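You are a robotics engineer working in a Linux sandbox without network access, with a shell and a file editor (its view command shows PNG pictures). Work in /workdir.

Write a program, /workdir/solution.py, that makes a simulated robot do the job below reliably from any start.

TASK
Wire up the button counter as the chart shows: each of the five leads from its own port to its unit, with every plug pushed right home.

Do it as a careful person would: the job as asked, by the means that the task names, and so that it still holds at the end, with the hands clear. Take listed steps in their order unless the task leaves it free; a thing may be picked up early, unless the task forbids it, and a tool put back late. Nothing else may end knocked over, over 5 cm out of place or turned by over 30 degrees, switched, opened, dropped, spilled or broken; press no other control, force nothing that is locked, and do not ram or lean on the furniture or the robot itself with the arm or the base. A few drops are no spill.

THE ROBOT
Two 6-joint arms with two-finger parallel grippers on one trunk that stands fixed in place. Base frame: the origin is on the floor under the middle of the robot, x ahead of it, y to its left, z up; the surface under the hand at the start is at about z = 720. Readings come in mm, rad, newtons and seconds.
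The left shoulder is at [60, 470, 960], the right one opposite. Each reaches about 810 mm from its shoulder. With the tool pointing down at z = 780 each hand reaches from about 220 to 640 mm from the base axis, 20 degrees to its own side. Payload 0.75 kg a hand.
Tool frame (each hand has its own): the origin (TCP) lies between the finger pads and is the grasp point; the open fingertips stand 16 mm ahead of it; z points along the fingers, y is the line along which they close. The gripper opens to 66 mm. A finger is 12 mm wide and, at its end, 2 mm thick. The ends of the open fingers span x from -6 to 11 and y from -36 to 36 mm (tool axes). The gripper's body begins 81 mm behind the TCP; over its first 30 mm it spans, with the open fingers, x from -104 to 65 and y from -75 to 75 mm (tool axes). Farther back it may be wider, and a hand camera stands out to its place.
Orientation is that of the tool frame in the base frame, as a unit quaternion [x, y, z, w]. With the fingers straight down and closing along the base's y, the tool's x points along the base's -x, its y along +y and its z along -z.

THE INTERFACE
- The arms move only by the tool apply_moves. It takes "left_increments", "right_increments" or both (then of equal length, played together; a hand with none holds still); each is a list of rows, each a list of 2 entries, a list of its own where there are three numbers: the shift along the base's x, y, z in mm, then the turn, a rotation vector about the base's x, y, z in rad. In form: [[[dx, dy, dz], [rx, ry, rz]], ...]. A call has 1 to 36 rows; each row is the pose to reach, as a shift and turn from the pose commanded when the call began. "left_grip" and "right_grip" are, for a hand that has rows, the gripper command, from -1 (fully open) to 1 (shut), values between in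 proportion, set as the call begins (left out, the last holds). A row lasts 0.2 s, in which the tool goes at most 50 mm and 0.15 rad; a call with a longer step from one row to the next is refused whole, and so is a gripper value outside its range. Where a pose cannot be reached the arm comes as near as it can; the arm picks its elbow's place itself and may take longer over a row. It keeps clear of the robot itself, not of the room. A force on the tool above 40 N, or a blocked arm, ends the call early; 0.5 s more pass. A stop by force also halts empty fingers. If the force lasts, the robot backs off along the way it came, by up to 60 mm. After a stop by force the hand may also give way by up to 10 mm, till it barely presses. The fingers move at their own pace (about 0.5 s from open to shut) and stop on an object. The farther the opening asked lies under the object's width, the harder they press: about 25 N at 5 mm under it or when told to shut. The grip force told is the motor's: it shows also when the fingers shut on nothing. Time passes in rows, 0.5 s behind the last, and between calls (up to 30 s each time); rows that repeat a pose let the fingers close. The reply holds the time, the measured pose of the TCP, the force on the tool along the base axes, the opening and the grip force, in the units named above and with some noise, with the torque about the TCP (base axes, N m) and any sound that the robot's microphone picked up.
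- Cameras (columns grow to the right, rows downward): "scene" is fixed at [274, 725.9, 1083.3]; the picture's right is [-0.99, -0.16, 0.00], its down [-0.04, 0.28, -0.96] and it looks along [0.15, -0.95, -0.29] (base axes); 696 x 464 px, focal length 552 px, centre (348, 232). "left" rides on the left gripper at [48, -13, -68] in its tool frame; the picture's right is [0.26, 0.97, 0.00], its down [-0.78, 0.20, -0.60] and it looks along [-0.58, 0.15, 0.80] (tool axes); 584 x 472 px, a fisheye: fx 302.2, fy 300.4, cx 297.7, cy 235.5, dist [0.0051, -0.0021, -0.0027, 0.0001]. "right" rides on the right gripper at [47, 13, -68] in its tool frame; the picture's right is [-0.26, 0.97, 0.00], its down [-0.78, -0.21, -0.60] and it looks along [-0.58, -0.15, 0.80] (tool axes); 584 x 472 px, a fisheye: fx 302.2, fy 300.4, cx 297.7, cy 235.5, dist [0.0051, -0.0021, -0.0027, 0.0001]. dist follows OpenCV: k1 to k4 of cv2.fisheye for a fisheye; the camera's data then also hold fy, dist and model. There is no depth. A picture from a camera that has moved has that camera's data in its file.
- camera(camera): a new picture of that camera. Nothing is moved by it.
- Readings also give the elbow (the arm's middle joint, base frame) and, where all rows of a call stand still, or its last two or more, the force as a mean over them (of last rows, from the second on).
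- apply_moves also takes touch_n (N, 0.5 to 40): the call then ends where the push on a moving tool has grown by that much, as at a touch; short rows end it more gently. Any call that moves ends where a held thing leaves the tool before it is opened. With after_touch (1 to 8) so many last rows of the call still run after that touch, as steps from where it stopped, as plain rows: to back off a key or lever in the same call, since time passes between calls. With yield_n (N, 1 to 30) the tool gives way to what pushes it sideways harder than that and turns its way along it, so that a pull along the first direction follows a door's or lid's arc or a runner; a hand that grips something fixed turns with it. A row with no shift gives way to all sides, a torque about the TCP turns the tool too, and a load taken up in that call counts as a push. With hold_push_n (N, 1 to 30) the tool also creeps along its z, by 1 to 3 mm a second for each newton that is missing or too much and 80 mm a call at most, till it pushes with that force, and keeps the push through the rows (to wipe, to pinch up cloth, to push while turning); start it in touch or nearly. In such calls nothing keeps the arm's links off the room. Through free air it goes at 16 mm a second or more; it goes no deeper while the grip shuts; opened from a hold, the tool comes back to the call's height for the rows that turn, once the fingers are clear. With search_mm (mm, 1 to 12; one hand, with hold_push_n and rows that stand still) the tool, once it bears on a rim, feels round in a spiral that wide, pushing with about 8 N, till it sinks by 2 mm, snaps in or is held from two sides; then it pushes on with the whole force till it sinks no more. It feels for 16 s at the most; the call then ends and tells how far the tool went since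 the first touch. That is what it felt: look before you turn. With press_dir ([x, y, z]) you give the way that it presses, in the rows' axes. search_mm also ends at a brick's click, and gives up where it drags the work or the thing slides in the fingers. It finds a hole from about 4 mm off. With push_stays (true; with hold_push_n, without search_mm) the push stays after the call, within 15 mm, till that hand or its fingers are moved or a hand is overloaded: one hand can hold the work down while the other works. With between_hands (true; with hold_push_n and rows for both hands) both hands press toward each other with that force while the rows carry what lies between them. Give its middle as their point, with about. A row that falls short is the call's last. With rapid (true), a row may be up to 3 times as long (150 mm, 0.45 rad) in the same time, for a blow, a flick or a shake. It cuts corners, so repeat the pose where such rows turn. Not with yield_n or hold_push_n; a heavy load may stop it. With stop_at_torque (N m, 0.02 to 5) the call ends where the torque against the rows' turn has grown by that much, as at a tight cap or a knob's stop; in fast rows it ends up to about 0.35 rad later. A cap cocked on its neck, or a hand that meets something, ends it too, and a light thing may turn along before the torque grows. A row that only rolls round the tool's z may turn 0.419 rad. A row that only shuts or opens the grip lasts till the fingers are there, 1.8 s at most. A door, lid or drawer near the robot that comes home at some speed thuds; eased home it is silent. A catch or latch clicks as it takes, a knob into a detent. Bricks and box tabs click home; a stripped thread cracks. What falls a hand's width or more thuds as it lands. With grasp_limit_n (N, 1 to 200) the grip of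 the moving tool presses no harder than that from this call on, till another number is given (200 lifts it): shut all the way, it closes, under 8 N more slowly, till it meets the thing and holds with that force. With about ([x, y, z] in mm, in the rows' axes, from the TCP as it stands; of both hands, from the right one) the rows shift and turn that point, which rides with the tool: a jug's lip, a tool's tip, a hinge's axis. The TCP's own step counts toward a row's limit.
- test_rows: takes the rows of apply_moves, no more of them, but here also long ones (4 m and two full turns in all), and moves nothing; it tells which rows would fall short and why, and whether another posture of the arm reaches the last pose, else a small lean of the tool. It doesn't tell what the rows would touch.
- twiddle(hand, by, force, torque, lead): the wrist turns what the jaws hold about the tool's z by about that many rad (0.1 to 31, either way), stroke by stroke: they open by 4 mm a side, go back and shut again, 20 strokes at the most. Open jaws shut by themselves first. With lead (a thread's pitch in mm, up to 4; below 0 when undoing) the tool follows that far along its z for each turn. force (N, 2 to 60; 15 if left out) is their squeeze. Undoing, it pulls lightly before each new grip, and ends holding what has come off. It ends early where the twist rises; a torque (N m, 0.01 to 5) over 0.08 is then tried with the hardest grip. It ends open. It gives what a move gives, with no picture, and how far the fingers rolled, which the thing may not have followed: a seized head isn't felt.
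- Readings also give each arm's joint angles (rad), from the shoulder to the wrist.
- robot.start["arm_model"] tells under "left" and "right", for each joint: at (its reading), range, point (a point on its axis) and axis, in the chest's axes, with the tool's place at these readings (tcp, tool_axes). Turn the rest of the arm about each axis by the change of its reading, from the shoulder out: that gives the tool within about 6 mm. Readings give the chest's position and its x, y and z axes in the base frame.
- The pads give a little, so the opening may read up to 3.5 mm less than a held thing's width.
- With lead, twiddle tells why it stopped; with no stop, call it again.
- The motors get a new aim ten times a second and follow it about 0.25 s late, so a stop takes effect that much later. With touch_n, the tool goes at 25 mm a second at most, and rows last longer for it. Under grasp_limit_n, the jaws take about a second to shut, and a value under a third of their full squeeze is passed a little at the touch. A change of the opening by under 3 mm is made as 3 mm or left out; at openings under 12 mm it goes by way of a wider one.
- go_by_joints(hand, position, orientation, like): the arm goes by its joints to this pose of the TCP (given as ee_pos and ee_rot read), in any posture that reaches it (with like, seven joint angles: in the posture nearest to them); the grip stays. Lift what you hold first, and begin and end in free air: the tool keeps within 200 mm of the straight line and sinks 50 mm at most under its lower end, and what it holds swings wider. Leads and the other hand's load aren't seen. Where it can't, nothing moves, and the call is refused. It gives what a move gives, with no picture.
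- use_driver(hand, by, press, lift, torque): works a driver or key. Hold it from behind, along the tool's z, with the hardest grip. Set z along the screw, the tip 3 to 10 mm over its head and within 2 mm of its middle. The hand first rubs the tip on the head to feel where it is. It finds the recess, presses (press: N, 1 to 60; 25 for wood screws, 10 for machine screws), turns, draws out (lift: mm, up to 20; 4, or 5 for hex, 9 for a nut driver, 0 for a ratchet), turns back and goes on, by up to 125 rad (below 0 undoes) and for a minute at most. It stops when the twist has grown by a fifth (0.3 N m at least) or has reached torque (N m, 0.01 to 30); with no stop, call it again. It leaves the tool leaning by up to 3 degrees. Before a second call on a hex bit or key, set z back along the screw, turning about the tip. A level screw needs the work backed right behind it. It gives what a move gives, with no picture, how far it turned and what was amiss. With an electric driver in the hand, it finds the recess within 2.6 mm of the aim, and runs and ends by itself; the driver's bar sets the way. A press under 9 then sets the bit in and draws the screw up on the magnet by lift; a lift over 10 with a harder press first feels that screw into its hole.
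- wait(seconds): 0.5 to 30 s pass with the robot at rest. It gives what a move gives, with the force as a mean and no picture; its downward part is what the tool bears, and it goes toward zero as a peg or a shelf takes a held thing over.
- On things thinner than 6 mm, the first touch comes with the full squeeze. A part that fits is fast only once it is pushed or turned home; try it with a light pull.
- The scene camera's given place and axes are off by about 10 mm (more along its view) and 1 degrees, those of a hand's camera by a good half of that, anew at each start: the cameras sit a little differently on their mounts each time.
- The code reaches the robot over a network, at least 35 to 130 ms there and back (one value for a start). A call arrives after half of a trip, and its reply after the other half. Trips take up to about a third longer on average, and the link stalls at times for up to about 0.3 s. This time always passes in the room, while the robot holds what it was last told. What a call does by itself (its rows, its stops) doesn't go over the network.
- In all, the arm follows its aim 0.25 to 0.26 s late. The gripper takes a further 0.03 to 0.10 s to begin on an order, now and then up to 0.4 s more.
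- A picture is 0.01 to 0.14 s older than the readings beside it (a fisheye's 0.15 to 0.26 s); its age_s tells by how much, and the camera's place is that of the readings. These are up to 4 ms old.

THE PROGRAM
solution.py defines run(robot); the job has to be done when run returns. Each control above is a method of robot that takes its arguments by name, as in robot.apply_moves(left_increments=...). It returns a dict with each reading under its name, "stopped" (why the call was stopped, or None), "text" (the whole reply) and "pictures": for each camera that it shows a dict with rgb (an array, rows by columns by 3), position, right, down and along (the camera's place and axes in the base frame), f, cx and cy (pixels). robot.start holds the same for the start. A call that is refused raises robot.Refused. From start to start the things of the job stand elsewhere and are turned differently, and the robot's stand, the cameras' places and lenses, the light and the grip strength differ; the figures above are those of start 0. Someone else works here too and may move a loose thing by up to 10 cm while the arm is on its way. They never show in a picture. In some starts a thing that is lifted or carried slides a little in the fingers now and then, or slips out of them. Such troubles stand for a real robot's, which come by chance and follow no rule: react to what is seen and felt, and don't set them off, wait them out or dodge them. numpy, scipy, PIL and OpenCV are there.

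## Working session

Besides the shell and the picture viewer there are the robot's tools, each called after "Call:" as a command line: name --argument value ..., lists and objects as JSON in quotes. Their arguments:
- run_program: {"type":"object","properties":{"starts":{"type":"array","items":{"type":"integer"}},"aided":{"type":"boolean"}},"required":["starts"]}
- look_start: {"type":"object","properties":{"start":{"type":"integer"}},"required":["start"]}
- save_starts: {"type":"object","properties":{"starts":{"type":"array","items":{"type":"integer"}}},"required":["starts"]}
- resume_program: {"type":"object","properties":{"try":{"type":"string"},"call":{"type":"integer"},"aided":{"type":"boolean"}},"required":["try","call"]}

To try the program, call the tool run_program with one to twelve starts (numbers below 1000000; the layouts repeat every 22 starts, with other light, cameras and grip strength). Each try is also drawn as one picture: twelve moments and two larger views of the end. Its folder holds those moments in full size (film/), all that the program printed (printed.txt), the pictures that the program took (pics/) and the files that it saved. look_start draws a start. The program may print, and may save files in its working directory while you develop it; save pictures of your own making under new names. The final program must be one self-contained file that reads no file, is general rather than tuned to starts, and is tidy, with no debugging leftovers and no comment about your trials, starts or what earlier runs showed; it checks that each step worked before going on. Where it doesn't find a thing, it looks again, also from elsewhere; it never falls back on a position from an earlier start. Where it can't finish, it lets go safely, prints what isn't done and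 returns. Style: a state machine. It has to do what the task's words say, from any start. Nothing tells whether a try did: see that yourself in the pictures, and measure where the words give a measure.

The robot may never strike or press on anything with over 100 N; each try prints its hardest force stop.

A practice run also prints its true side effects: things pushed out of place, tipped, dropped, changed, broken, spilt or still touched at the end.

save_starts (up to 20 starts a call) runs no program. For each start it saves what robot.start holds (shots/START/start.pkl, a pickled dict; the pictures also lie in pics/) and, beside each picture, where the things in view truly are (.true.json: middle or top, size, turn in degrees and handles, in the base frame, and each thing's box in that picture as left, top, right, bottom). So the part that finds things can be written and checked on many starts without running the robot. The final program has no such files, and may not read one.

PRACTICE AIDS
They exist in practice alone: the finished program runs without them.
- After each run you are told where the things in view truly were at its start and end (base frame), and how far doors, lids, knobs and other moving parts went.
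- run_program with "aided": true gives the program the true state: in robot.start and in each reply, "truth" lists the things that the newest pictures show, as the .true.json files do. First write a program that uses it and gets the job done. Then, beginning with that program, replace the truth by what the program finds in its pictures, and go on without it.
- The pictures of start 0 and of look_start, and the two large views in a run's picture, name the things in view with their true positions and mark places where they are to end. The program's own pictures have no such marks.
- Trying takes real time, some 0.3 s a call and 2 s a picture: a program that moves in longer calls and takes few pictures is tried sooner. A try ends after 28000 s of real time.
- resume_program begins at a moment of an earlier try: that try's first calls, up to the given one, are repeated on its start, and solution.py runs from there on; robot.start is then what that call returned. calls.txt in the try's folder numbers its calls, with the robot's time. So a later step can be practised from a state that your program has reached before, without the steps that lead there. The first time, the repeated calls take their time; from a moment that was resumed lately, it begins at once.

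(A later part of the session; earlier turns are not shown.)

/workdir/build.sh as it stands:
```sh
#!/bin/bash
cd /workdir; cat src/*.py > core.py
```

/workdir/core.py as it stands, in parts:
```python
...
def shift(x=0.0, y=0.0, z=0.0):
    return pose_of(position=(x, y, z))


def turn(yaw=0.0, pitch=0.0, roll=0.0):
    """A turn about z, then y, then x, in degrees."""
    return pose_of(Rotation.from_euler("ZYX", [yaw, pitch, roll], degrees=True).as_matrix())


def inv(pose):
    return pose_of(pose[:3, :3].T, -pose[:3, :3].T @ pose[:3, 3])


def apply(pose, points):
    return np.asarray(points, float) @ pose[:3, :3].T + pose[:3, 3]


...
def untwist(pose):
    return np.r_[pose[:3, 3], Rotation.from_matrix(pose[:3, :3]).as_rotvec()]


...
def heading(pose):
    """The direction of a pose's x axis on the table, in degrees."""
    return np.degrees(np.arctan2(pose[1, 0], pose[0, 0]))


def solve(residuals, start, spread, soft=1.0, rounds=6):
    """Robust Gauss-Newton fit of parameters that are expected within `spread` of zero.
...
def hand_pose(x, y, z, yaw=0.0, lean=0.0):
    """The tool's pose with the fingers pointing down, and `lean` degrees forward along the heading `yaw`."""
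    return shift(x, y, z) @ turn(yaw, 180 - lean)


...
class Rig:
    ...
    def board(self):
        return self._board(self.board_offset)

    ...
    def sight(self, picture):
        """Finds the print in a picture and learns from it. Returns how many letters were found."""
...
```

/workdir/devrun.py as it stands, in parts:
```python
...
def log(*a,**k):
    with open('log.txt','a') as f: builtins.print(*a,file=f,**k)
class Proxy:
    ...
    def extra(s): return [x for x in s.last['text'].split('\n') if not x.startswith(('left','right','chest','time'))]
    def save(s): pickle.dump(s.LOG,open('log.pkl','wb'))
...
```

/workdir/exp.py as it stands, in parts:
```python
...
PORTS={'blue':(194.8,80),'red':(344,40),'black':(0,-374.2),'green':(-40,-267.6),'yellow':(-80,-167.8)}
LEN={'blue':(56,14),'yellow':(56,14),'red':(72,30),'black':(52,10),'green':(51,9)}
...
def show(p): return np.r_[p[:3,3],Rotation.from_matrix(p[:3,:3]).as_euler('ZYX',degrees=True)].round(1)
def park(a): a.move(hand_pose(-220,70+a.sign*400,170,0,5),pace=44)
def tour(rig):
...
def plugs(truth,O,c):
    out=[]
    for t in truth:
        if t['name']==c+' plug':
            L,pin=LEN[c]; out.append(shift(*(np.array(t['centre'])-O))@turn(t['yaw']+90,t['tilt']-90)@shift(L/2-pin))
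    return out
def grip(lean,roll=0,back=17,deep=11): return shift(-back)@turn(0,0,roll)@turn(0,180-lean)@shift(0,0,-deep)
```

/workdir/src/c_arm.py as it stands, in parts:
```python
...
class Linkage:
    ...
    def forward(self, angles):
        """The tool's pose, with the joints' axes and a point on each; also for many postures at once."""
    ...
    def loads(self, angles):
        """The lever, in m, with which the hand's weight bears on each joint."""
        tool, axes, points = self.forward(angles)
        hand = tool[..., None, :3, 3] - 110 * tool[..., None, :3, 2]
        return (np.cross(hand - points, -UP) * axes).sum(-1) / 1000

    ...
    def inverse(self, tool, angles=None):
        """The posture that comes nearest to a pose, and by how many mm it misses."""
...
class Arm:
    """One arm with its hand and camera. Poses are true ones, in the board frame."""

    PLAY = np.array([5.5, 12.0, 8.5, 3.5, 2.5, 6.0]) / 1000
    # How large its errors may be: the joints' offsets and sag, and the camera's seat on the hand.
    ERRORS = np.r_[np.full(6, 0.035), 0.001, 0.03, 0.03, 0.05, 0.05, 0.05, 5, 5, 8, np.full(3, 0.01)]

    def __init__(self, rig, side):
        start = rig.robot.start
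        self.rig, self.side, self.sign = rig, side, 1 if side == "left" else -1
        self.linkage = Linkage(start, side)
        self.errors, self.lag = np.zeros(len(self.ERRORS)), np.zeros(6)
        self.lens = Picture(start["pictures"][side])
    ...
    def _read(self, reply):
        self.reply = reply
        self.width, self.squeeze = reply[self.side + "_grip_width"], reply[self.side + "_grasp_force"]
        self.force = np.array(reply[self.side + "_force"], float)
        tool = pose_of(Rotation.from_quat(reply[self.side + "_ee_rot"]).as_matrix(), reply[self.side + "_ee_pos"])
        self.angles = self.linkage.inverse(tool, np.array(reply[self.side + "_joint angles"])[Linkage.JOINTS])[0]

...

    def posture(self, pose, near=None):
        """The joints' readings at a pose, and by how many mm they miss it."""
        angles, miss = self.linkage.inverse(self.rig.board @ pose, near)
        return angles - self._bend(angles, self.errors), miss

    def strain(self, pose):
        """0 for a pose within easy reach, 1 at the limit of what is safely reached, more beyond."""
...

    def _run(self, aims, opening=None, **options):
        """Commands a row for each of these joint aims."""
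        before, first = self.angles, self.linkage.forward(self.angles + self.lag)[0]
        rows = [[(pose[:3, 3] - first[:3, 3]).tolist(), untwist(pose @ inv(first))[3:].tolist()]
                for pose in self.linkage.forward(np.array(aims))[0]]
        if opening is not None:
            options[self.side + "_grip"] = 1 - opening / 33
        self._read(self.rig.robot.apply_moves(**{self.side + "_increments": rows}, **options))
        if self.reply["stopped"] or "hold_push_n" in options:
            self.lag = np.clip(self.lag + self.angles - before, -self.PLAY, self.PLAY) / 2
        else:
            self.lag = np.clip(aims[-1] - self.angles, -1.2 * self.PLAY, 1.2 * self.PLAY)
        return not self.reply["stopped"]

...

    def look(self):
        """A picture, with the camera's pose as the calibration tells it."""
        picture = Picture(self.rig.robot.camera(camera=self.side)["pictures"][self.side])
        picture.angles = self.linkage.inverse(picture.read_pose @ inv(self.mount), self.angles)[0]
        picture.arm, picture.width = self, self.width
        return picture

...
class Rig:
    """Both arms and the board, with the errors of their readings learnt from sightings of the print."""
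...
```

```bash
cd /workdir; python3 - <<'E'
s=open('src/c_arm.py').read()
a=s.index('    def _run(self'); b=s.index('    def look(self)')
s=s[:a]+'''    def _command(self, angles, lag):
        """The pose to command so that the joints rest at these readings."""
        return self.linkage.forward(angles + lag - self.SAG * self.linkage.loads(angles))[0]

    def _run(self, path, lags, opening=None, **options):
        """One call: a row for each posture, aimed beyond it by its lag. False if it was stopped."""
        before, first = self.angles, self._command(self.angles, self.lag)
        rows = [[(pose[:3, 3] - first[:3, 3]).tolist(), untwist(pose @ inv(first))[3:].tolist()]
                for pose in self._command(np.array(path), np.array(lags))]
        if opening is not None:
            options[self.side + "_grip"] = 1 - opening / 33
        self._read(self.rig.robot.apply_moves(**{self.side + "_increments": rows}, **options))
        if self.reply["stopped"]:
            self.lag = np.clip(self.lag + self.angles - before, -self.PLAY, self.PLAY) / 2
        else:
            self.lag = path[-1] + lags[-1] - self.angles
        return not self.reply["stopped"]

    def _line(self, start, end, pace, ease):
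        """Postures between two others that keep the tool on a straight line, `pace` mm apart."""
        poses = self.linkage.forward(np.array([start, end]))[0]
        length = max(np.linalg.norm(poses[1, :3, 3] - poses[0, :3, 3]), 2.8 * pace * np.linalg.norm(end - start), 0.1)
        tail = [length - rest for rest in (0.45 * pace, 0.1 * pace, 0) if rest == 0 or ease and length > 2 * rest]
        shares = np.r_[np.linspace(0, tail[0], int(tail[0] / pace) + 2)[1:], tail[1:]][:, None] / length
        path, places = start + shares * (end - start), poses[0, :3, 3] + shares * (poses[1, :3, 3] - poses[0, :3, 3])
        for _ in range(3):
            tools, axes, points = self.linkage.forward(path)
            jac = np.cross(axes[:, :3], tools[:, None, :3, 3] - points[:, :3]).swapaxes(1, 2)
            path[:, :3] += np.linalg.solve(jac, (places - tools[:, :3, 3])[..., None])[..., 0]
        return list(path)

    def move(self, *poses, pace=32.0, **options):
        """Goes through the poses, aiming beyond them by the joints' friction. False if it was stopped."""
        self.lag = np.clip(self.lag, -1.3 * self.PLAY, 1.3 * self.PLAY)
        line = [self.angles]
        for pose in poses:
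            line += self._line(line[-1], self.posture(pose)[0], pace, pose is poses[-1])
        states = [np.array([self.angles, self.lag])]
        for angles in line[1:]:
            change, lag = angles - states[-1][0], states[-1][1]
            way = np.sign(change) * (np.abs(change) > 0.05 * self.PLAY)
            lag = np.where(way != 0, way * np.maximum(way * lag, 0.85 * self.PLAY), lag)
            step = untwist(inv(self._command(*states[-1])) @ self._command(angles, lag))
            parts = int(max(np.linalg.norm(step[:3]) / 46, np.linalg.norm(step[3:]) / 0.138)) + 1
            states += list(np.linspace(states[-1], [angles, lag], parts + 1)[1:])
        states = np.array(states[1:] + states[-1:])
        return all(self._run(*states[i:i + 36].swapaxes(0, 1), **options) for i in range(0, len(states), 36))

    def settle(self, pose, within=1.0):
        """Takes up what is left of the way to a pose."""
        for _ in range(4):
            miss = untwist(inv(pose) @ self.pose)
            if np.linalg.norm(miss * [1, 1, 1, 60, 60, 60]) < within:
                return True
            if not self.move(pose):
                break
        return False

    def stay(self, rows=1, **options):
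        """Rows that stand still, for the fingers to move."""
        return self._run([self.angles] * rows, [self.lag] * rows, **options)

'''+s[b:]
s=s.replace("""    # How large its errors""","""    SAG = np.array([0.0, 42.0, 34.0, 80.0, 80.0, 0.0]) / 1000
    # How large its errors""")
s=s.replace("PLAY = np.array([5.5, 12.0, 8.5, 3.5, 2.5, 6.0])","PLAY = np.array([5.5, 11.5, 8.0, 3.0, 2.5, 6.0])")
s=s.replace('''    def posture(self, pose, near=None):''','''    def posture(self, pose):''').replace("self.linkage.inverse(self.rig.board @ pose, near)","self.linkage.inverse(self.rig.board @ pose)")
open('src/c_arm.py','w').write(s)
E
./build.sh; cat > solution.py <<'E'
import sys; sys.path.insert(0,'/workdir')
from exp import *
def run(robot):
    r=Proxy(robot)
    try: go(r)
    except Exception: log(traceback.format_exc())
    r.save()
def go(r):
    rig=Rig(r); O=tour(rig)
    for a,ys in [(rig.arms[0],[-374,-267,-168,-80,0]),(rig.arms[1],[344,195,110])]:
        for y in ys:
            G=grip(24); port=shift(-12,y,0)
            a.move(port@shift(-80,0,40)@G,port@shift(-40)@G); s='%s %d %.2f'%(a.side,y,a.strain(port@G))
            for x in [-40,-30,-22,-16,-12,-9,-6,-4,-2]:
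                if x>-40: a.move(port@shift(x)@G)
                e=show(inv(port@shift(x))@a.pose@inv(G)); s+=' |%4.1f %4.1f %4.1f'%tuple(e[:3])
            log(s,e[3:],(a.lag/a.PLAY).round(1))
        a.move(port@shift(-80,0,40)@G); park(a)
E
```

```text
(no output)
```

Call:
run_program --starts '[3]' --aided true

```text
start 3: the program ran to its end; ended at 158 s after 103 calls; force stops 0; side effects: none; picture: runs/013_start3/film.png
truly, at the start (base frame, mm): blue lead middle [423.0, -44.0, 722.0]; blue plug middle [422.0, 142.0, 726.0], turned 0.0 degrees; blue plug middle [424.0, -230.0, 726.0], turned -180.0 degrees; red lead middle [345.0, -2.0, 722.0]; red plug middle [323.0, 271.0, 726.0], turned 5.0 degrees; red plug middle [367.0, -276.0, 726.0], turned -175.0 degrees; black lead middle [307.0, -248.0, 722.0]; black plug middle [292.0, 55.0, 726.0], turned 3.0 degrees; black plug middle [323.0, -551.0, 726.0], turned -177.0 degrees; green lead middle [405.0, -291.0, 722.0]; green plug middle [375.0, -49.0, 726.0], turned 7.0 degrees; green plug middle [435.0, -532.0, 726.0], turned -173.0 degrees; yellow lead middle [497.0, -290.0, 722.0]; yellow plug middle [499.0, -114.0, 726.0], turned -1.0 degrees; yellow plug middle [495.0, -466.0, 726.0], turned 179.0 degrees; new sieve middle [387.0, 390.0, 733.0], turned -90.0 degrees
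truly, at the end (base frame, mm): blue lead middle [423.0, -44.0, 722.0]; blue plug middle [422.0, 142.0, 726.0], turned 0.0 degrees; blue plug middle [424.0, -230.0, 726.0], turned -180.0 degrees; red lead middle [345.0, -2.0, 722.0]; red plug middle [323.0, 271.0, 726.0], turned 5.0 degrees; red plug middle [367.0, -276.0, 726.0], turned -175.0 degrees; black lead middle [307.0, -248.0, 722.0]; black plug middle [323.0, -551.0, 726.0], turned -177.0 degrees; green lead middle [405.0, -291.0, 722.0]; green plug middle [375.0, -49.0, 726.0], turned 7.0 degrees; green plug middle [435.0, -532.0, 726.0], turned -173.0 degrees; yellow lead middle [497.0, -290.0, 722.0]; yellow plug middle [499.0, -114.0, 726.0], turned -1.0 degrees; yellow plug middle [495.0, -466.0, 726.0], turned 179.0 degrees; new sieve middle [387.0, 390.0, 733.0], turned -90.0 degrees; clamp nut middle [457.0, 600.0, 869.0], turned -90.0 degrees
```

```bash
cd /workdir; cat $(ls -d runs/* | tail -1)/log.txt
```

```text
right (-110, -40, 60, 0, 42) strain 0.00 err [-1.5  2.1 -0.4] 46 [ 29.4 -13.6 -39.7] [ 0.9 -0.   1.3]
right (-90, -60, 40, 75, 25) strain 0.00 err [-0.8 -0.2  0.5] 29 [-2.5 -2.5 -4.8] [ 0.3 -0.7 -0.5]
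right (-90, -150, 60, 5, 35) strain 0.60 err [1.  0.2 1.2] 42 [ 1.6 -0.3  1.3] [-0.1  0.3 -0.1]
right (-80, -40, 40, -45, 25) strain 0.02 err [ 0.4 -0.   0.1] 27 [-1.8  1.8  2.2] [ 0.4 -0.   0.2]
right (-70, -10, 20, 10, 35) strain 0.17 err [1.9 0.4 1.6] 35 [-1.3  0.3  0.6] [ 0.1 -0.   0. ]
right (-70, -270, 60, -10, 25) strain 0.35 err [-1.   0.9 -0.2] 19 [-0.9 -1.6 -0.2] [-0.4 -0.  -0. ]
left (-110, 130, 60, -15, 42) strain 0.00 err [-0.2  1.6  1.5] 35 [ -4.9   4.4 -19.1] [-0.4  0.7 -0.1]
left (-90, 110, 40, -75, 25) strain 0.25 err [ 2.   0.2 -0.9] 2 [0. 0. 0.] [0. 0. 0.]
left (-80, 200, 70, -5, 38) strain 0.00 err [0.9 0.1 2.1] 40 [-4.2  3.1  0.7] [ 0.4  0.1 -0.1]
left (-80, 110, 40, 30, 30) strain 1.31 err [-2.  -1.6 -7. ] 25 [-1.7 -3.6  4.1] [-1.5  0.5 -0.6]
left (-70, 100, 20, -10, 38) strain 0.40 err [3.2 1.3 1.6] 18 [-0.5  1.4  0.3] [-0.5 -0.2 -0.2]
left (-70, 300, 60, -10, 35) strain 0.59 err [-0.3  0.8 -0.2] 15 [ 0.  -0.2 -0.2] [0.3 0.1 0. ]
board [ 550.14 -100.77  763.01] -0.07859817466709651 [ 545 -100  764]
right -374 1.00 |-0.7 -0.8 -1.0 |-0.6 -0.3 -1.2 |-0.4 -0.2 -1.9 |-0.6 -0.2 -2.1 | 0.1  1.0 -1.5 |-1.5 -0.6 -2.3 |-0.6 -1.3 -1.8 |-0.9  0.0 -1.0 |-1.2  1.1 -0.8 [0.1 0.1 0.1] [-1.1  0.9 -1.6 -2.6  1.4  0.6]
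right -267 0.78 |-1.0  0.3 -0.9 |-0.2 -0.1 -1.1 |-0.3  0.2 -0.8 |-0.5  0.1 -0.6 |-0.8 -0.4 -0.7 |-0.2 -2.4 -0.3 | 2.2 -2.4  0.9 | 0.6  0.1  0.2 | 1.2 -0.0  0.1 [ 0.1 -0.1  0.1] [-0.5  0.7 -0.8 -0.8  2.5  0.1]
right -168 0.31 |-0.9  0.1 -0.4 | 0.5 -0.1 -0.6 |-0.4 -0.8 -0.9 |-1.1 -0.0 -0.9 | 0.3  0.4 -0.3 | 1.9  0.4 -0.2 |-0.5 -0.6 -0.8 |-0.1  0.4  0.4 | 0.4  0.2  0.5 [-0.2  0.1  0.1] [-1.   0.9 -0.8 -1.2 -1.8 -0.8]
right -80 0.02 | 0.4 -0.5  1.0 | 0.6 -0.6  0.9 | 1.2  0.1 -0.9 |-0.1 -1.2 -0.0 | 0.5 -0.5 -0.3 | 0.3 -0.6  0.5 |-0.1 -0.3  0.1 | 1.5  0.9  1.4 |-1.0 -0.2 -0.7 [-0.1  0.2  0.3] [-0.6  1.2 -1.5 -1.5  3.  -0.1]
right 0 0.21 | 0.1 -0.1  0.2 |-0.2  0.1  0.5 |-0.1 -0.2  0.1 |-0.4 -1.0  0.4 |-0.1 -0.6 -0.5 | 0.8 -0.1  0.7 |-0.3 -0.3  0.8 | 1.6  0.1  0.4 | 1.1 -0.0  1.0 [ 0.1 -0.3 -0. ] [-0.8  0.9  0.9  0.8 -0.7  0.7]
left 344 0.21 |-1.3 -0.7  0.8 | 0.1  0.0 -0.2 | 0.7 -0.6 -0.0 | 0.6 -0.9  0.7 | 0.4 -0.1  1.1 | 0.3 -1.0  0.8 | 0.0  0.5 -0.4 | 1.0  1.1 -1.0 |-0.4  0.2 -0.3 [-0.1  0.  -0. ] [-0.8 -0.8 -1.1  1.2 -0.3 -0.6]
left 195 0.21 |-0.2  0.1  1.7 | 0.7  0.0  0.0 | 0.1  0.6  0.2 | 0.5  0.4 -0.9 | 0.0  0.1 -0.5 |-0.1  0.3  0.9 |-0.3  0.4 -0.3 |-0.7 -0.5  0.4 | 1.1 -0.0 -0.1 [ 0.1 -0.1  0.1] [-1.2  1.  -0.4  2.1 -1.9 -1.2]
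left 110 1.22 | 0.5 -2.6  3.8 | 0.7 -2.6  4.4 |-0.1  0.4 -0.5 |-1.0 -0.7 -0.0 | 0.6  0.8 -0.6 |-1.1 -0.5  0.2 | 0.4 -0.2 -0.3 |-0.1 -0.6  0.1 | 2.2 -2.6  0.4 [-0.3 -0.5 -0.7] [-1.   0.7 -0.7  1.1  5.3 -0.9]
```

```bash
cd /workdir; cat >> exp.py <<'E'
LEN.update({'black':(52,12),'green':(51,12)})
K=np.array([75,200,200,60,80,40.])
def push(a,pose,point,F,rows=3):
    q=a.posture(pose)[0]; _,ax,pt=a.linkage.forward(q)
    tau=np.cross(ax,apply(a.rig.board,point)-pt)@a.rig.board[:3,0]*F/1000
    way=np.sign(a.posture(shift(2)@pose)[0]-q)
    lag=tau/K+0.85*a.PLAY*way
    t=np.linspace(0,1,rows+1)[1:,None].tolist()+[[1]]
    return a._run(a.angles+(q-a.angles)*t,a.lag+(lag-a.lag)*t)
def near(r,O,c,at): return min(plugs(r.truth,O,c),key=lambda p:np.linalg.norm(p[:3,3]-at[:3,3]))
def fetch(r,rig,O,a,c,guess,lean=24):
    a.move(hand_pose(guess[0]-80,guess[1],200,0,5),pace=44,opening=66); a.look()
    ps=plugs(r.truth,O,c); ps=[p for p in ps if p[2,3]<-25]
    P=min(ps,key=lambda p:np.linalg.norm(p[:2,3]-guess)); log('==',c,show(P))
    P=shift(P[0,3],P[1,3],-38)@turn(heading(P)); T=P@grip(lean,back=15,deep=8); log('strain',a.strain(T))
    a.move(shift(z=50)@T,opening=40); rig.sight(a.look())
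    a.move(shift(z=20)@T,opening=28); a.move(shift(z=10)@T); a.move(shift(z=-1.5)@T)
    a.stay(2,opening=0); log('shut',a.width,a.squeeze,(a.pose[:3,3]-T[:3,3])); a.look()
    P=shift(P[0,3],P[1,3],-38)@turn(heading(P)); G=inv(P)@a.pose
    H=inv(G); H[1,3]=0; G=inv(H)
    a.move(shift(z=60)@T)
    return G
E
cat > solution.py <<'E'
import sys; sys.path.insert(0,'/workdir')
from exp import *
def run(robot):
    r=Proxy(robot)
    try: go(r)
    except Exception: log(traceback.format_exc())
    r.save()
def go(r):
    rig=Rig(r); O=tour(rig); a=rig.arms[0]
    for c,k,guess in [('yellow',0,(-70,-220)),('green',0,(-120,-440)),('red',1,(-200,-300)),('black',1,(-240,-350))]:
        G=fetch(r,rig,O,a,c,guess); pin=LEN[c][1]; port=shift(0,PORTS[c][k],0); tip=port@shift(-pin)
        a.move(tip@shift(-60,0,35)@G,tip@shift(-30,0,0)@G); a.move(tip@shift(-20)@G); rig.sight(a.look())
        at=lambda: show(inv(tip)@a.pose@inv(G)@shift(pin)@shift(-pin))
        tr=lambda: show(inv(tip)@near(r,O,c,a.pose))
        for dy,dz in [(0,0),(1,0),(-1,0),(0,1),(0,-1),(2,0),(-2,0),(0,2),(0,-2),(3,0),(0,3),(0,-3),(0,0)]:
            o=tip@shift(0,dy,dz)
            a.move(o@shift(-20)@G); a.move(o@shift(-10)@G); a.move(o@shift(-2)@G); p1=at(); t1=tr()
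            a.move(shift(6)@a.pose); log((dy,dz),p1[:3],t1[[0,1,2,4]],'->',at()[:3],tr()[[0,1,2,4]],a.force,r.extra())
            if (dy,dz)!=(0,0): a.move(shift(-10)@a.pose)
        a.look()
        a.move(port@shift(-pin/3)@G); log('in',at(),tr(),a.force,r.extra())
        for F in [4,8,12,16,20,25,30]:
            push(a,shift(min(2,-(a.pose@inv(G))[0,3]+1))@port@shift((a.pose@inv(G))[0,3])@G,port[:3,3],F); log('push',F,at(),tr(),a.force,r.extra())
            if 'snap' in r.last['text']: break
        a.look(); push(a,a.pose,port[:3,3],0); log('relax',at(),tr(),a.force)
        a.stay(2,opening=26); T=a.pose; a.move(shift(-10,0,40)@T); a.look(); log('end',tr())
        a.move(shift(-60,0,90)@T)
E
```

```text
(no output)
```

Call:
run_program --starts '[17]' --aided true

```text
start 17: the program ran to its end; ended at 500 s after 391 calls; force stops 3, the hardest at 52 N; side effects: none; picture: runs/014_start17/film.png
truly, at the start (base frame, mm): blue lead middle [380.0, 24.0, 722.0]; blue plug middle [380.0, 210.0, 726.0], turned 0.0 degrees; blue plug middle [380.0, -162.0, 726.0], turned 180.0 degrees; red lead middle [305.0, -79.0, 722.0]; red plug middle [319.0, 195.0, 726.0], turned -3.0 degrees; red plug middle [291.0, -353.0, 726.0], turned 177.0 degrees; black lead middle [239.0, -76.0, 722.0]; black plug middle [223.0, 227.0, 726.0], turned 3.0 degrees; black plug middle [255.0, -379.0, 726.0], turned -177.0 degrees; green lead middle [369.0, -238.0, 722.0]; green plug middle [366.0, 6.0, 726.0], turned 1.0 degrees; green plug middle [372.0, -481.0, 726.0], turned -179.0 degrees; yellow lead middle [443.0, -84.0, 722.0]; yellow plug middle [462.0, 91.0, 726.0], turned -6.0 degrees; yellow plug middle [423.0, -259.0, 726.0], turned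 174.0 degrees
truly, at the end (base frame, mm): blue lead middle [380.0, 24.0, 722.0]; blue plug middle [380.0, 210.0, 726.0], turned 0.0 degrees; blue plug middle [380.0, -162.0, 726.0], turned -180.0 degrees; red lead middle [305.0, -79.0, 722.0]; red plug middle [319.0, 195.0, 726.0], turned -3.0 degrees; red plug middle [286.0, -352.0, 726.0], turned 176.0 degrees; black lead middle [239.0, -76.0, 722.0]; black plug middle [223.0, 227.0, 726.0], turned 3.0 degrees; black plug middle [259.0, -379.0, 726.0], turned -174.0 degrees; green lead middle [368.0, -238.0, 722.0]; green plug middle [366.0, 6.0, 726.0], turned 1.0 degrees; green plug middle [370.0, -481.0, 726.0], turned 180.0 degrees; yellow lead middle [405.0, -44.0, 724.0]; yellow plug middle [467.0, 104.0, 726.0], turned -43.0 degrees; yellow plug middle [468.0, -184.0, 726.0], turned -128.0 degrees
```

```bash
cd /workdir; tail -n +13 $(ls -d runs/* | tail -1)/log.txt
```

```text
board [494.47 -49.29 762.49] 0.38882803814872835 [495 -50 764]
== yellow [ -73.5 -222.9  -38.   -96.     0.     0. ]
strain 0.008446871917148564
shut 12.1 26.0 [-2.28  1.52  5.06]
(0, 0) [-2.4 -0.2 -0.2] [-2.  -1.2  1.   0. ] -> [2.9 0.9 1. ] [ 3.  -0.2  1.   0. ] [-3.7 -3.6  2.4] []
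(1, 0) [-2.7  0.2 -0.3] [-2.  -1.2  0.   0. ] -> [ 2.1  0.7 -0.4] [ 2.  -0.2  0.   0. ] [-6.9 -3.8  3.6] []
(-1, 0) [-2.5 -1.2  0.4] [-2.  -2.2  1.   0. ] -> [ 1.6 -0.7 -0.3] [ 2.  -2.2  0.   0. ] [-4.8 -4.1  1. ] []
(0, 1) [-2.2  0.4  0.8] [-2.  -1.2  1.   0. ] -> [3.7 1.  1.3] [ 4.  -0.2  2.   0. ] [-3.7 -3.1 -0.1] []
(0, -1) [-2.6 -0.3 -1.4] [-2. -1. -1.  0.] -> [ 1.6  1.  -1.7] [ 2.  0. -1.  0.] [-5.8 -3.7  2.4] []
(2, 0) [-2.6  1.7  0. ] [-2.   1.  -0.2  1. ] -> [ 2.1  2.2 -0.2] [ 2.   1.  -0.2  1. ] [-6.5 -4.   2.8] []
(-2, 0) [-2.1 -1.8 -0.2] [-2.  -3.  -0.2  1. ] -> [ 1.8 -0.7 -0.1] [ 2. -2.  1.  0.] [-6.1 -4.1  2.3] []
(0, 2) [-2.  0.  1.] [-1. -1.  2.  0.] -> [3.2 0.6 1.5] [ 4. -1.  2.  0.] [-3.2 -3.6  2.6] []
(0, -2) [-1.3  1.1 -1.4] [-1.   0.  -1.2  1. ] -> [ 1.7  2.5 -2.3] [ 2.   2.  -2.2  1. ] [-6.6 -4.3  2.5] []
(3, 0) [-1.4  1.9 -0. ] [-1.   1.   0.8  1. ] -> [ 2.4  1.7 -0.1] [3. 1. 1. 0.] [-8.1 -5.8  4.5] []
(0, 3) [-2.4 -0.2  3.5] [-2.  -1.   3.8  1. ] -> [2.2 1.  2.3] [3.  0.  2.8 1. ] [-4.3 -3.2  1.7] []
(0, -3) [-2.4  0.4 -3.1] [-2.  -1.  -2.2  1. ] -> [ 1.5  1.1 -3.2] [ 2.   0.  -3.2  1. ] [-6.2 -4.4  1.6] []
(0, 0) [-1.7 -0.1 -0.9] [-1.  -1.  -0.2  1. ] -> [ 1.8  1.  -1.3] [ 2.   0.  -0.2  1. ] [-6.9 -4.9  3.1] []
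in [ 1.9  2.9 -3.   0.3  0.9 -0.4] [ 2.  2. -2.  0.  0.  0.] [-12.4  -6.2   4.5] []
push 4 [ 2.   3.3 -3.4  0.3  0.6 -0.1] [ 2.   2.  -3.2  0.   1.   0. ] [-6.5  2.   2.7] []
push 8 [ 1.9  3.3 -3.6  0.3  0.5  0. ] [ 2.   2.  -3.2  0.   1.   0. ] [-11.2   0.3  -0.6] []
push 12 [ 2.   3.4 -3.6  0.2  0.4  0. ] [ 2.   2.  -3.2  0.   1.   0. ] [-13.6   1.6  -0.1] []
push 16 [ 2.1  3.5 -3.6  0.2  0.4  0. ] [ 2.   2.  -3.2  0.   1.   0. ] [-19.   -1.1  -0.9] []
push 20 [ 2.1  3.6 -3.8 -0.2  0.5  0.2] [ 2.   1.8 -3.2 -1.   1.   0. ] [-22.2   0.5  -0.7] []
push 25 [ 2.3  3.8 -3.8 -0.   0.5  0.3] [ 2.   2.  -3.2  0.   1.   0. ] [-29.5  -0.1  -1.7] []
push 30 [ 1.7  3.4 -3.6 -0.2  0.5  0.2] [ 2.   2.8 -3.2 -1.   1.   0. ] [-1.4 -1.2  0.5] ['stops so far: 1', 'stopped in row 4 (right hand): the arm was blocked; the commanded pose is now the measured one']
relax [-0.2  3.5 -7.5  0.4  1.1  0.1] [ 0.  3. -7.  0.  0.  0.] [-1.5 -1.7  1.8]
end [ -2.  -62.6 -38.  -38.    0.    0. ]
== green [-122.8 -444.5  -38.   -89.     0.     0. ]
strain 0.00016298297487751567
shut 23.1 0.0 [-0.18  0.03  4.95]
(0, 0) [-1.3 -0.1 -0.3] [-117.2  109.5  -38.     0. ] -> [5.6 2.2 2. ] [-117.2  109.5  -38.     0. ] [-4.1 -4.2  1.6] ['stops so far: 2, the hardest at 49 N']
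(1, 0) [-0.9  2.   0.9] [-117.2  109.5  -38.     0. ] -> [6.5 2.6 3. ] [-117.2  109.5  -38.     0. ] [-3.6 -4.1  0.8] ['stops so far: 2, the hardest at 49 N']
(-1, 0) [-1.9 -1.3  1.1] [-117.2  109.5  -38.     0. ] -> [ 2.9 -2.6 -0.1] [-117.2  109.5  -38.     0. ] [-3.9 -4.5  1.1] ['stops so far: 2, the hardest at 49 N']
(0, 1) [-1.6  0.1  1.2] [-117.2  109.5  -38.     0. ] -> [ 4.5 -1.2  1.2] [-117.2  109.5  -38.     0. ] [-3.7 -4.5  1.6] ['stops so far: 2, the hardest at 49 N']
(0, -1) [-2.4 -1.2 -0.4] [-117.2  109.5  -38.     0. ] -> [ 3.7 -0.1 -0.3] [-117.2  109.5  -38.     0. ] [-4.1 -3.6  0.7] ['stops so far: 2, the hardest at 49 N']
(2, 0) [-1.6  1.5 -0.1] [-117.2  109.5  -38.     0. ] -> [4.1 1.4 0.9] [-117.2  109.5  -38.     0. ] [-3.4 -4.2  0.2] ['stops so far: 2, the hardest at 49 N']
(-2, 0) [-2.1 -1.2  1.5] [-117.2  109.5  -38.     0. ] -> [ 3.8 -1.7  0.7] [-117.2  109.5  -38.     0. ] [-4.3 -4.1  1.8] ['stops so far: 2, the hardest at 49 N']
(0, 2) [-1.4  0.1  1.3] [-117.2  109.5  -38.     0. ] -> [4.3 0.  1.1] [-117.2  109.5  -38.     0. ] [-2.7 -3.2  1.4] ['stops so far: 2, the hardest at 49 N']
(0, -2) [-2.2 -1.9 -2. ] [-117.2  109.5  -38.     0. ] -> [ 3.7 -1.9 -2.2] [-117.2  109.5  -38.     0. ] [-4.5 -4.4  1.5] ['stops so far: 2, the hardest at 49 N']
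(3, 0) [-1.9  3.2 -0.2] [-117.2  109.5  -38.     0. ] -> [4.4 3.3 0.7] [-117.2  109.5  -38.     0. ] [-4.  -4.8  1.4] ['stops so far: 2, the hardest at 49 N']
(0, 3) [-2.8 -0.9  3.2] [-117.2  109.5  -38.     0. ] -> [ 4.1 -0.9  3.3] [-117.2  109.5  -38.     0. ] [-4.1 -3.1  0.6] ['stops so far: 2, the hardest at 49 N']
(0, -3) [-1.7  0.5 -3.3] [-117.2  109.5  -38.     0. ] -> [ 3.8  0.2 -3.4] [-117.2  109.5  -38.     0. ] [-3.7 -5.2  1.9] ['stops so far: 2, the hardest at 49 N']
(0, 0) [-2.2  0.7  0.3] [-117.2  109.5  -38.     0. ] -> [3.6 0.4 0.4] [-117.2  109.5  -38.     0. ] [-4.  -3.8  1.8] ['stops so far: 2, the hardest at 49 N']
in [8.2 0.2 0.  0.2 0.  0.2] [-117.2  109.5  -38.    91.     0.     0. ] [-3.7 -3.4  1.1] ['stops so far: 2, the hardest at 49 N']
push 4 [20.4 -4.9  4.5 -0.6 -0.6  0.5] [-117.2  109.5  -38.    91.     0.     0. ] [-2.8 -2.9  0.8] ['stops so far: 2, the hardest at 49 N']
push 8 [21.6 -5.8  5.  -0.7 -0.2  0.3] [-117.2  109.5  -38.    91.     0.     0. ] [-10.   -3.9   2.2] ['stops so far: 2, the hardest at 49 N']
push 12 [21.7 -5.5  4.9 -0.6 -0.2  0.2] [-117.2  109.5  -38.    91.     0.     0. ] [-14.8  -4.8   2.9] ['stops so far: 2, the hardest at 49 N']
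push 16 [21.8 -5.5  4.7 -0.8 -0.2  0.4] [-117.2  109.5  -38.    91.     0.     0. ] [-17.9  -3.8   2.8] ['stops so far: 2, the hardest at 49 N']
push 20 [22.  -5.4  4.7 -0.5 -0.2  0.2] [-117.2  109.5  -38.    91.     0.     0. ] [-20.5  -2.1   2.4] ['stops so far: 2, the hardest at 49 N']
push 25 [22.1 -5.3  4.6 -0.6 -0.2  0.3] [-117.2  109.5  -38.    91.     0.     0. ] [-26.5  -2.5   3.5] ['stops so far: 2, the hardest at 49 N']
push 30 [21.6 -5.8  4.9 -0.6 -0.2  0.3] [-117.2  109.5  -38.    91.     0.     0. ] [-2.7 -3.3  2.6] ['stops so far: 3, the hardest at 49 N', 'stopped in row 4 (right hand): the arm was blocked (hand on something outside); the commanded pose is now the measured one']
relax [21.6 -5.8  4.8 -0.2 -0.1  0. ] [-117.2  109.5  -38.    91.     0.     0. ] [-3.9 -3.8  4.5]
end [-117.2  109.5  -38.    91.     0.     0. ]
== red [-204.3 -309.   -38.   -93.     0.     0. ]
strain 0.15943893328407474
shut 12.1 25.9 [-5.65  1.15  5.04]
(0, 0) [-1.5 -1.  -0.1] [-145.7  211.   -38.     0. ] -> [ 5.  -2.1 -0. ] [-145.7  211.   -38.     0. ] [-3.6 -5.1  1.4] ['stops so far: 4, the hardest at 49 N']
(1, 0) [-2.6  0.3  0.2] [-145.7  211.   -38.     0. ] -> [3.8 0.1 0.3] [-145.7  211.   -38.     0. ] [-3.9 -6.6  1.2] ['stops so far: 4, the hardest at 49 N']
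(-1, 0) [-2.4 -0.9 -0.2] [-145.7  211.   -38.     0. ] -> [ 3.9 -1.1  0.5] [-145.7  211.   -38.     0. ] [-4.5 -6.1  2.2] ['stops so far: 4, the hardest at 49 N']
(0, 1) [-1.4 -0.8  0.9] [-145.7  211.   -38.     0. ] -> [ 3.5 -0.6  1.7] [-145.7  211.   -38.     0. ] [-4.9 -5.9  1.2] ['stops so far: 4, the hardest at 49 N']
(0, -1) [-1.9  0.1 -1. ] [-145.7  211.   -38.     0. ] -> [ 3.5  0.1 -0.5] [-145.7  211.   -38.     0. ] [-5.5 -6.4  0.7] ['stops so far: 4, the hardest at 49 N']
(2, 0) [-0.9  1.6  0.7] [-145.7  211.   -38.     0. ] -> [4.8 1.9 0.9] [-145.7  211.   -38.     0. ] [-4.  -5.7  1.9] ['stops so far: 4, the hardest at 49 N']
(-2, 0) [-3.1 -2.5  0. ] [-145.7  211.   -38.     0. ] -> [ 2.7 -2.3 -0.6] [-145.7  211.   -38.     0. ] [-5.2 -6.4  1.1] ['stops so far: 4, the hardest at 49 N']
(0, 2) [-2.1  0.6  1.6] [-145.7  211.   -38.     0. ] -> [ 4.1 -0.1  2.1] [-145.7  211.   -38.     0. ] [-4.6 -5.4  0.7] ['stops so far: 4, the hardest at 49 N']
(0, -2) [-2.6 -0.1 -2.2] [-145.7  211.   -38.     0. ] -> [ 3.8 -0.4 -3. ] [-145.7  211.   -38.     0. ] [-5.1 -6.1  0.4] ['stops so far: 4, the hardest at 49 N']
(3, 0) [-2.1  3.4 -0. ] [-145.7  211.   -38.     0. ] -> [3.2 3.6 0.6] [-145.7  211.   -38.     0. ] [-4.1 -6.7  1.5] ['stops so far: 4, the hardest at 49 N']
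(0, 3) [-2.8  0.3  2.8] [-145.7  211.   -38.     0. ] -> [ 3.7 -0.   3.3] [-145.7  211.   -38.     0. ] [-5.1 -6.4  2.1] ['stops so far: 4, the hardest at 49 N']
(0, -3) [-2.3 -0.3 -3. ] [-145.7  211.   -38.     0. ] -> [ 1.8  1.1 -3.6] [-145.7  211.   -38.     0. ] [-4.6 -5.3  0.7] ['stops so far: 4, the hardest at 49 N']
(0, 0) [-1.6 -0.6  0.9] [-145.7  211.   -38.     0. ] -> [ 4.6 -1.2  1.4] [-145.7  211.   -38.     0. ] [-5.  -5.6  0.9] ['stops so far: 4, the hardest at 49 N']
in [20.6  0.2 -0.  -0.   0.   0.1] [-145.7  211.   -38.    87.     0.     0. ] [-5.5 -5.8  1.5] ['stops so far: 4, the hardest at 49 N']
push 4 [ 36.9 -10.5   3.2  -1.1  -0.5  -0.1] [-145.7  211.   -38.    87.     0.     0. ] [-3.9 -5.3  1.4] ['stops so far: 4, the hardest at 49 N']
push 8 [40.2 -9.1  5.6 -1.  -0.1 -0.3] [-145.7  211.   -38.    87.     0.     0. ] [-17.5 -12.4   6.4] ['stops so far: 4, the hardest at 49 N']
push 12 [40.3 -8.8  5.5 -1.  -0.  -0.3] [-145.7  211.   -38.    87.     0.     0. ] [-21.1 -12.2   5.6] ['stops so far: 4, the hardest at 49 N']
push 16 [40.7 -8.3  5.4 -1.  -0.  -0.3] [-145.7  211.   -38.    87.     0.     0. ] [-18.2  -1.9   8.9] ['stops so far: 4, the hardest at 49 N']
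push 20 [40.7 -8.6  5.5 -1.2 -0.  -0.4] [-145.7  211.   -38.    87.     0.     0. ] [-29.8 -13.4   5.2] ['stops so far: 4, the hardest at 49 N']
push 25 [39.8 -8.9  5.7 -1.1  0.1 -0.4] [-145.7  211.   -38.    87.     0.     0. ] [-2.5 -2.9  0.5] ['stops so far: 5, the hardest at 49 N', 'stopped in row 4 (right hand): the arm was blocked (hand on something outside); the commanded pose is now the measured one']
push 30 [40.  -8.   5.4 -0.9 -0.1 -0.3] [-145.7  211.   -38.    87.     0.     0. ] [-4.5 -3.6  1.4] ['stops so far: 6, the hardest at 49 N', 'stopped in row 4 (right hand): the arm was blocked (hand on something outside); the commanded pose is now the measured one']
relax [40.2 -7.3  5.6 -0.9 -0.  -0.3] [-145.7  211.   -38.    87.     0.     0. ] [-5.  -5.2  2.6]
end [-145.7  211.   -38.    87.     0.     0. ]
== black [-239.3 -343.   -38.   -87.     0.     0. ]
strain 0.3898255640354653
shut 25.5 0.0 [-0.42 -0.48  5.49]
(0, 0) [-1.8  0.1 -1.5] [-222.5   31.3  -38.     0. ] -> [ 4.6 -0.7 -2.7] [-222.5   31.3  -38.     0. ] [-3.8 -0.2  0.9] ['stops so far: 7, the hardest at 52 N']
(1, 0) [-2.4  2.3 -1.9] [-222.5   31.3  -38.     0. ] -> [ 2.6  1.1 -3.9] [-222.5   31.3  -38.     0. ] [-3.1 -0.5  1.7] ['stops so far: 7, the hardest at 52 N']
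(-1, 0) [-2.6 -1.2 -1.5] [-222.5   31.3  -38.     0. ] -> [ 2.6 -1.3 -2.6] [-222.5   31.3  -38.     0. ] [-3.2  0.9  1.2] ['stops so far: 7, the hardest at 52 N']
(0, 1) [-2.3  0.5  0.1] [-222.5   31.3  -38.     0. ] -> [ 3.8  0.6 -0.7] [-222.5   31.3  -38.     0. ] [-3.4  0.4  1.1] ['stops so far: 7, the hardest at 52 N']
(0, -1) [-2.7  0.6 -1.8] [-222.5   31.3  -38.     0. ] -> [ 3.3  0.6 -2.7] [-222.5   31.3  -38.     0. ] [-4.   0.5  1.3] ['stops so far: 7, the hardest at 52 N']
(2, 0) [-1.9  3.6 -0.5] [-222.5   31.3  -38.     0. ] -> [ 4.   3.6 -1.7] [-222.5   31.3  -38.     0. ] [-3.9  0.2  1.8] ['stops so far: 7, the hardest at 52 N']
(-2, 0) [-2.4 -2.7 -1.4] [-222.5   31.3  -38.     0. ] -> [ 2.4 -2.2 -2.8] [-222.5   31.3  -38.     0. ] [-2.7  0.   1.6] ['stops so far: 7, the hardest at 52 N']
(0, 2) [-1.9  0.   1.3] [-222.5   31.3  -38.     0. ] -> [4.4 1.1 1.5] [-222.5   31.3  -38.     0. ] [-3.9  0.1  1.2] ['stops so far: 7, the hardest at 52 N']
(0, -2) [-2.6 -0.7 -2.8] [-222.5   31.3  -38.     0. ] -> [ 2.6 -0.6 -4.4] [-222.5   31.3  -38.     0. ] [-3.7  1.1  1.4] ['stops so far: 7, the hardest at 52 N']
(3, 0) [-1.3  2.6 -0.5] [-222.5   31.3  -38.     0. ] -> [ 4.4  2.4 -1.1] [-222.5   31.3  -38.     0. ] [-3.   0.4  1.5] ['stops so far: 7, the hardest at 52 N']
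(0, 3) [-2.1 -0.3  2.4] [-222.5   31.3  -38.     0. ] -> [ 4.1 -0.8  2.3] [-222.5   31.3  -38.     0. ] [-3.4  0.4  0.9] ['stops so far: 7, the hardest at 52 N']
(0, -3) [-1.7 -0.5 -3.7] [-222.5   31.3  -38.     0. ] -> [ 3.9 -0.2 -4.6] [-222.5   31.3  -38.     0. ] [-3.7  0.9  0.4] ['stops so far: 7, the hardest at 52 N']
(0, 0) [-2.2  0.1 -0.4] [-222.5   31.3  -38.     0. ] -> [ 4.5  0.1 -0.5] [-222.5   31.3  -38.     0. ] [-3.4  0.1  2. ] ['stops so far: 7, the hardest at 52 N']
in [ 8.4 -0.5 -0.4 -0.   0.1  0. ] [-222.5   31.3  -38.   -84.     0.     0. ] [-3.1 -0.8  0.4] ['stops so far: 7, the hardest at 52 N']
push 4 [17.2  0.2  3.9  0.1 -0.9  0.2] [-222.5   31.3  -38.   -84.     0.     0. ] [-2.2  0.2  1.3] ['stops so far: 7, the hardest at 52 N']
push 8 [21.5  0.3  6.7 -0.1 -1.6  0.6] [-222.5   31.3  -38.   -84.     0.     0. ] [-10.2  -0.1   4.9] ['stops so far: 7, the hardest at 52 N']
push 12 [21.5  0.4  6.5 -0.1 -1.4  0.5] [-222.5   31.3  -38.   -84.     0.     0. ] [-14.3  -0.1   4.7] ['stops so far: 7, the hardest at 52 N']
push 16 [21.7  0.9  6.1  0.1 -1.4  0.6] [-222.5   31.3  -38.   -84.     0.     0. ] [-17.2   0.5   4.1] ['stops so far: 7, the hardest at 52 N']
push 20 [21.9  1.   6.1 -0.1 -1.3  0.6] [-222.5   31.3  -38.   -84.     0.     0. ] [-26.   -0.5   5. ] ['stops so far: 7, the hardest at 52 N']
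push 25 [21.9  1.3  5.9 -0.1 -1.4  0.4] [-222.5   31.3  -38.   -84.     0.     0. ] [-32.1  -1.1   7.7] ['stops so far: 7, the hardest at 52 N']
push 30 [21.5  1.7  5.8 -0.1 -1.4  0.4] [-222.5   31.3  -38.   -84.     0.     0. ] [-35.6  -2.    7.4] ['stops so far: 7, the hardest at 52 N']
relax [20.9  0.6  4.2 -0.1 -1.   0.5] [-222.5   31.3  -38.   -84.     0.     0. ] [-2.6 -0.4  1.5]
end [-222.5   31.3  -38.   -84.     0.     0. ]
```

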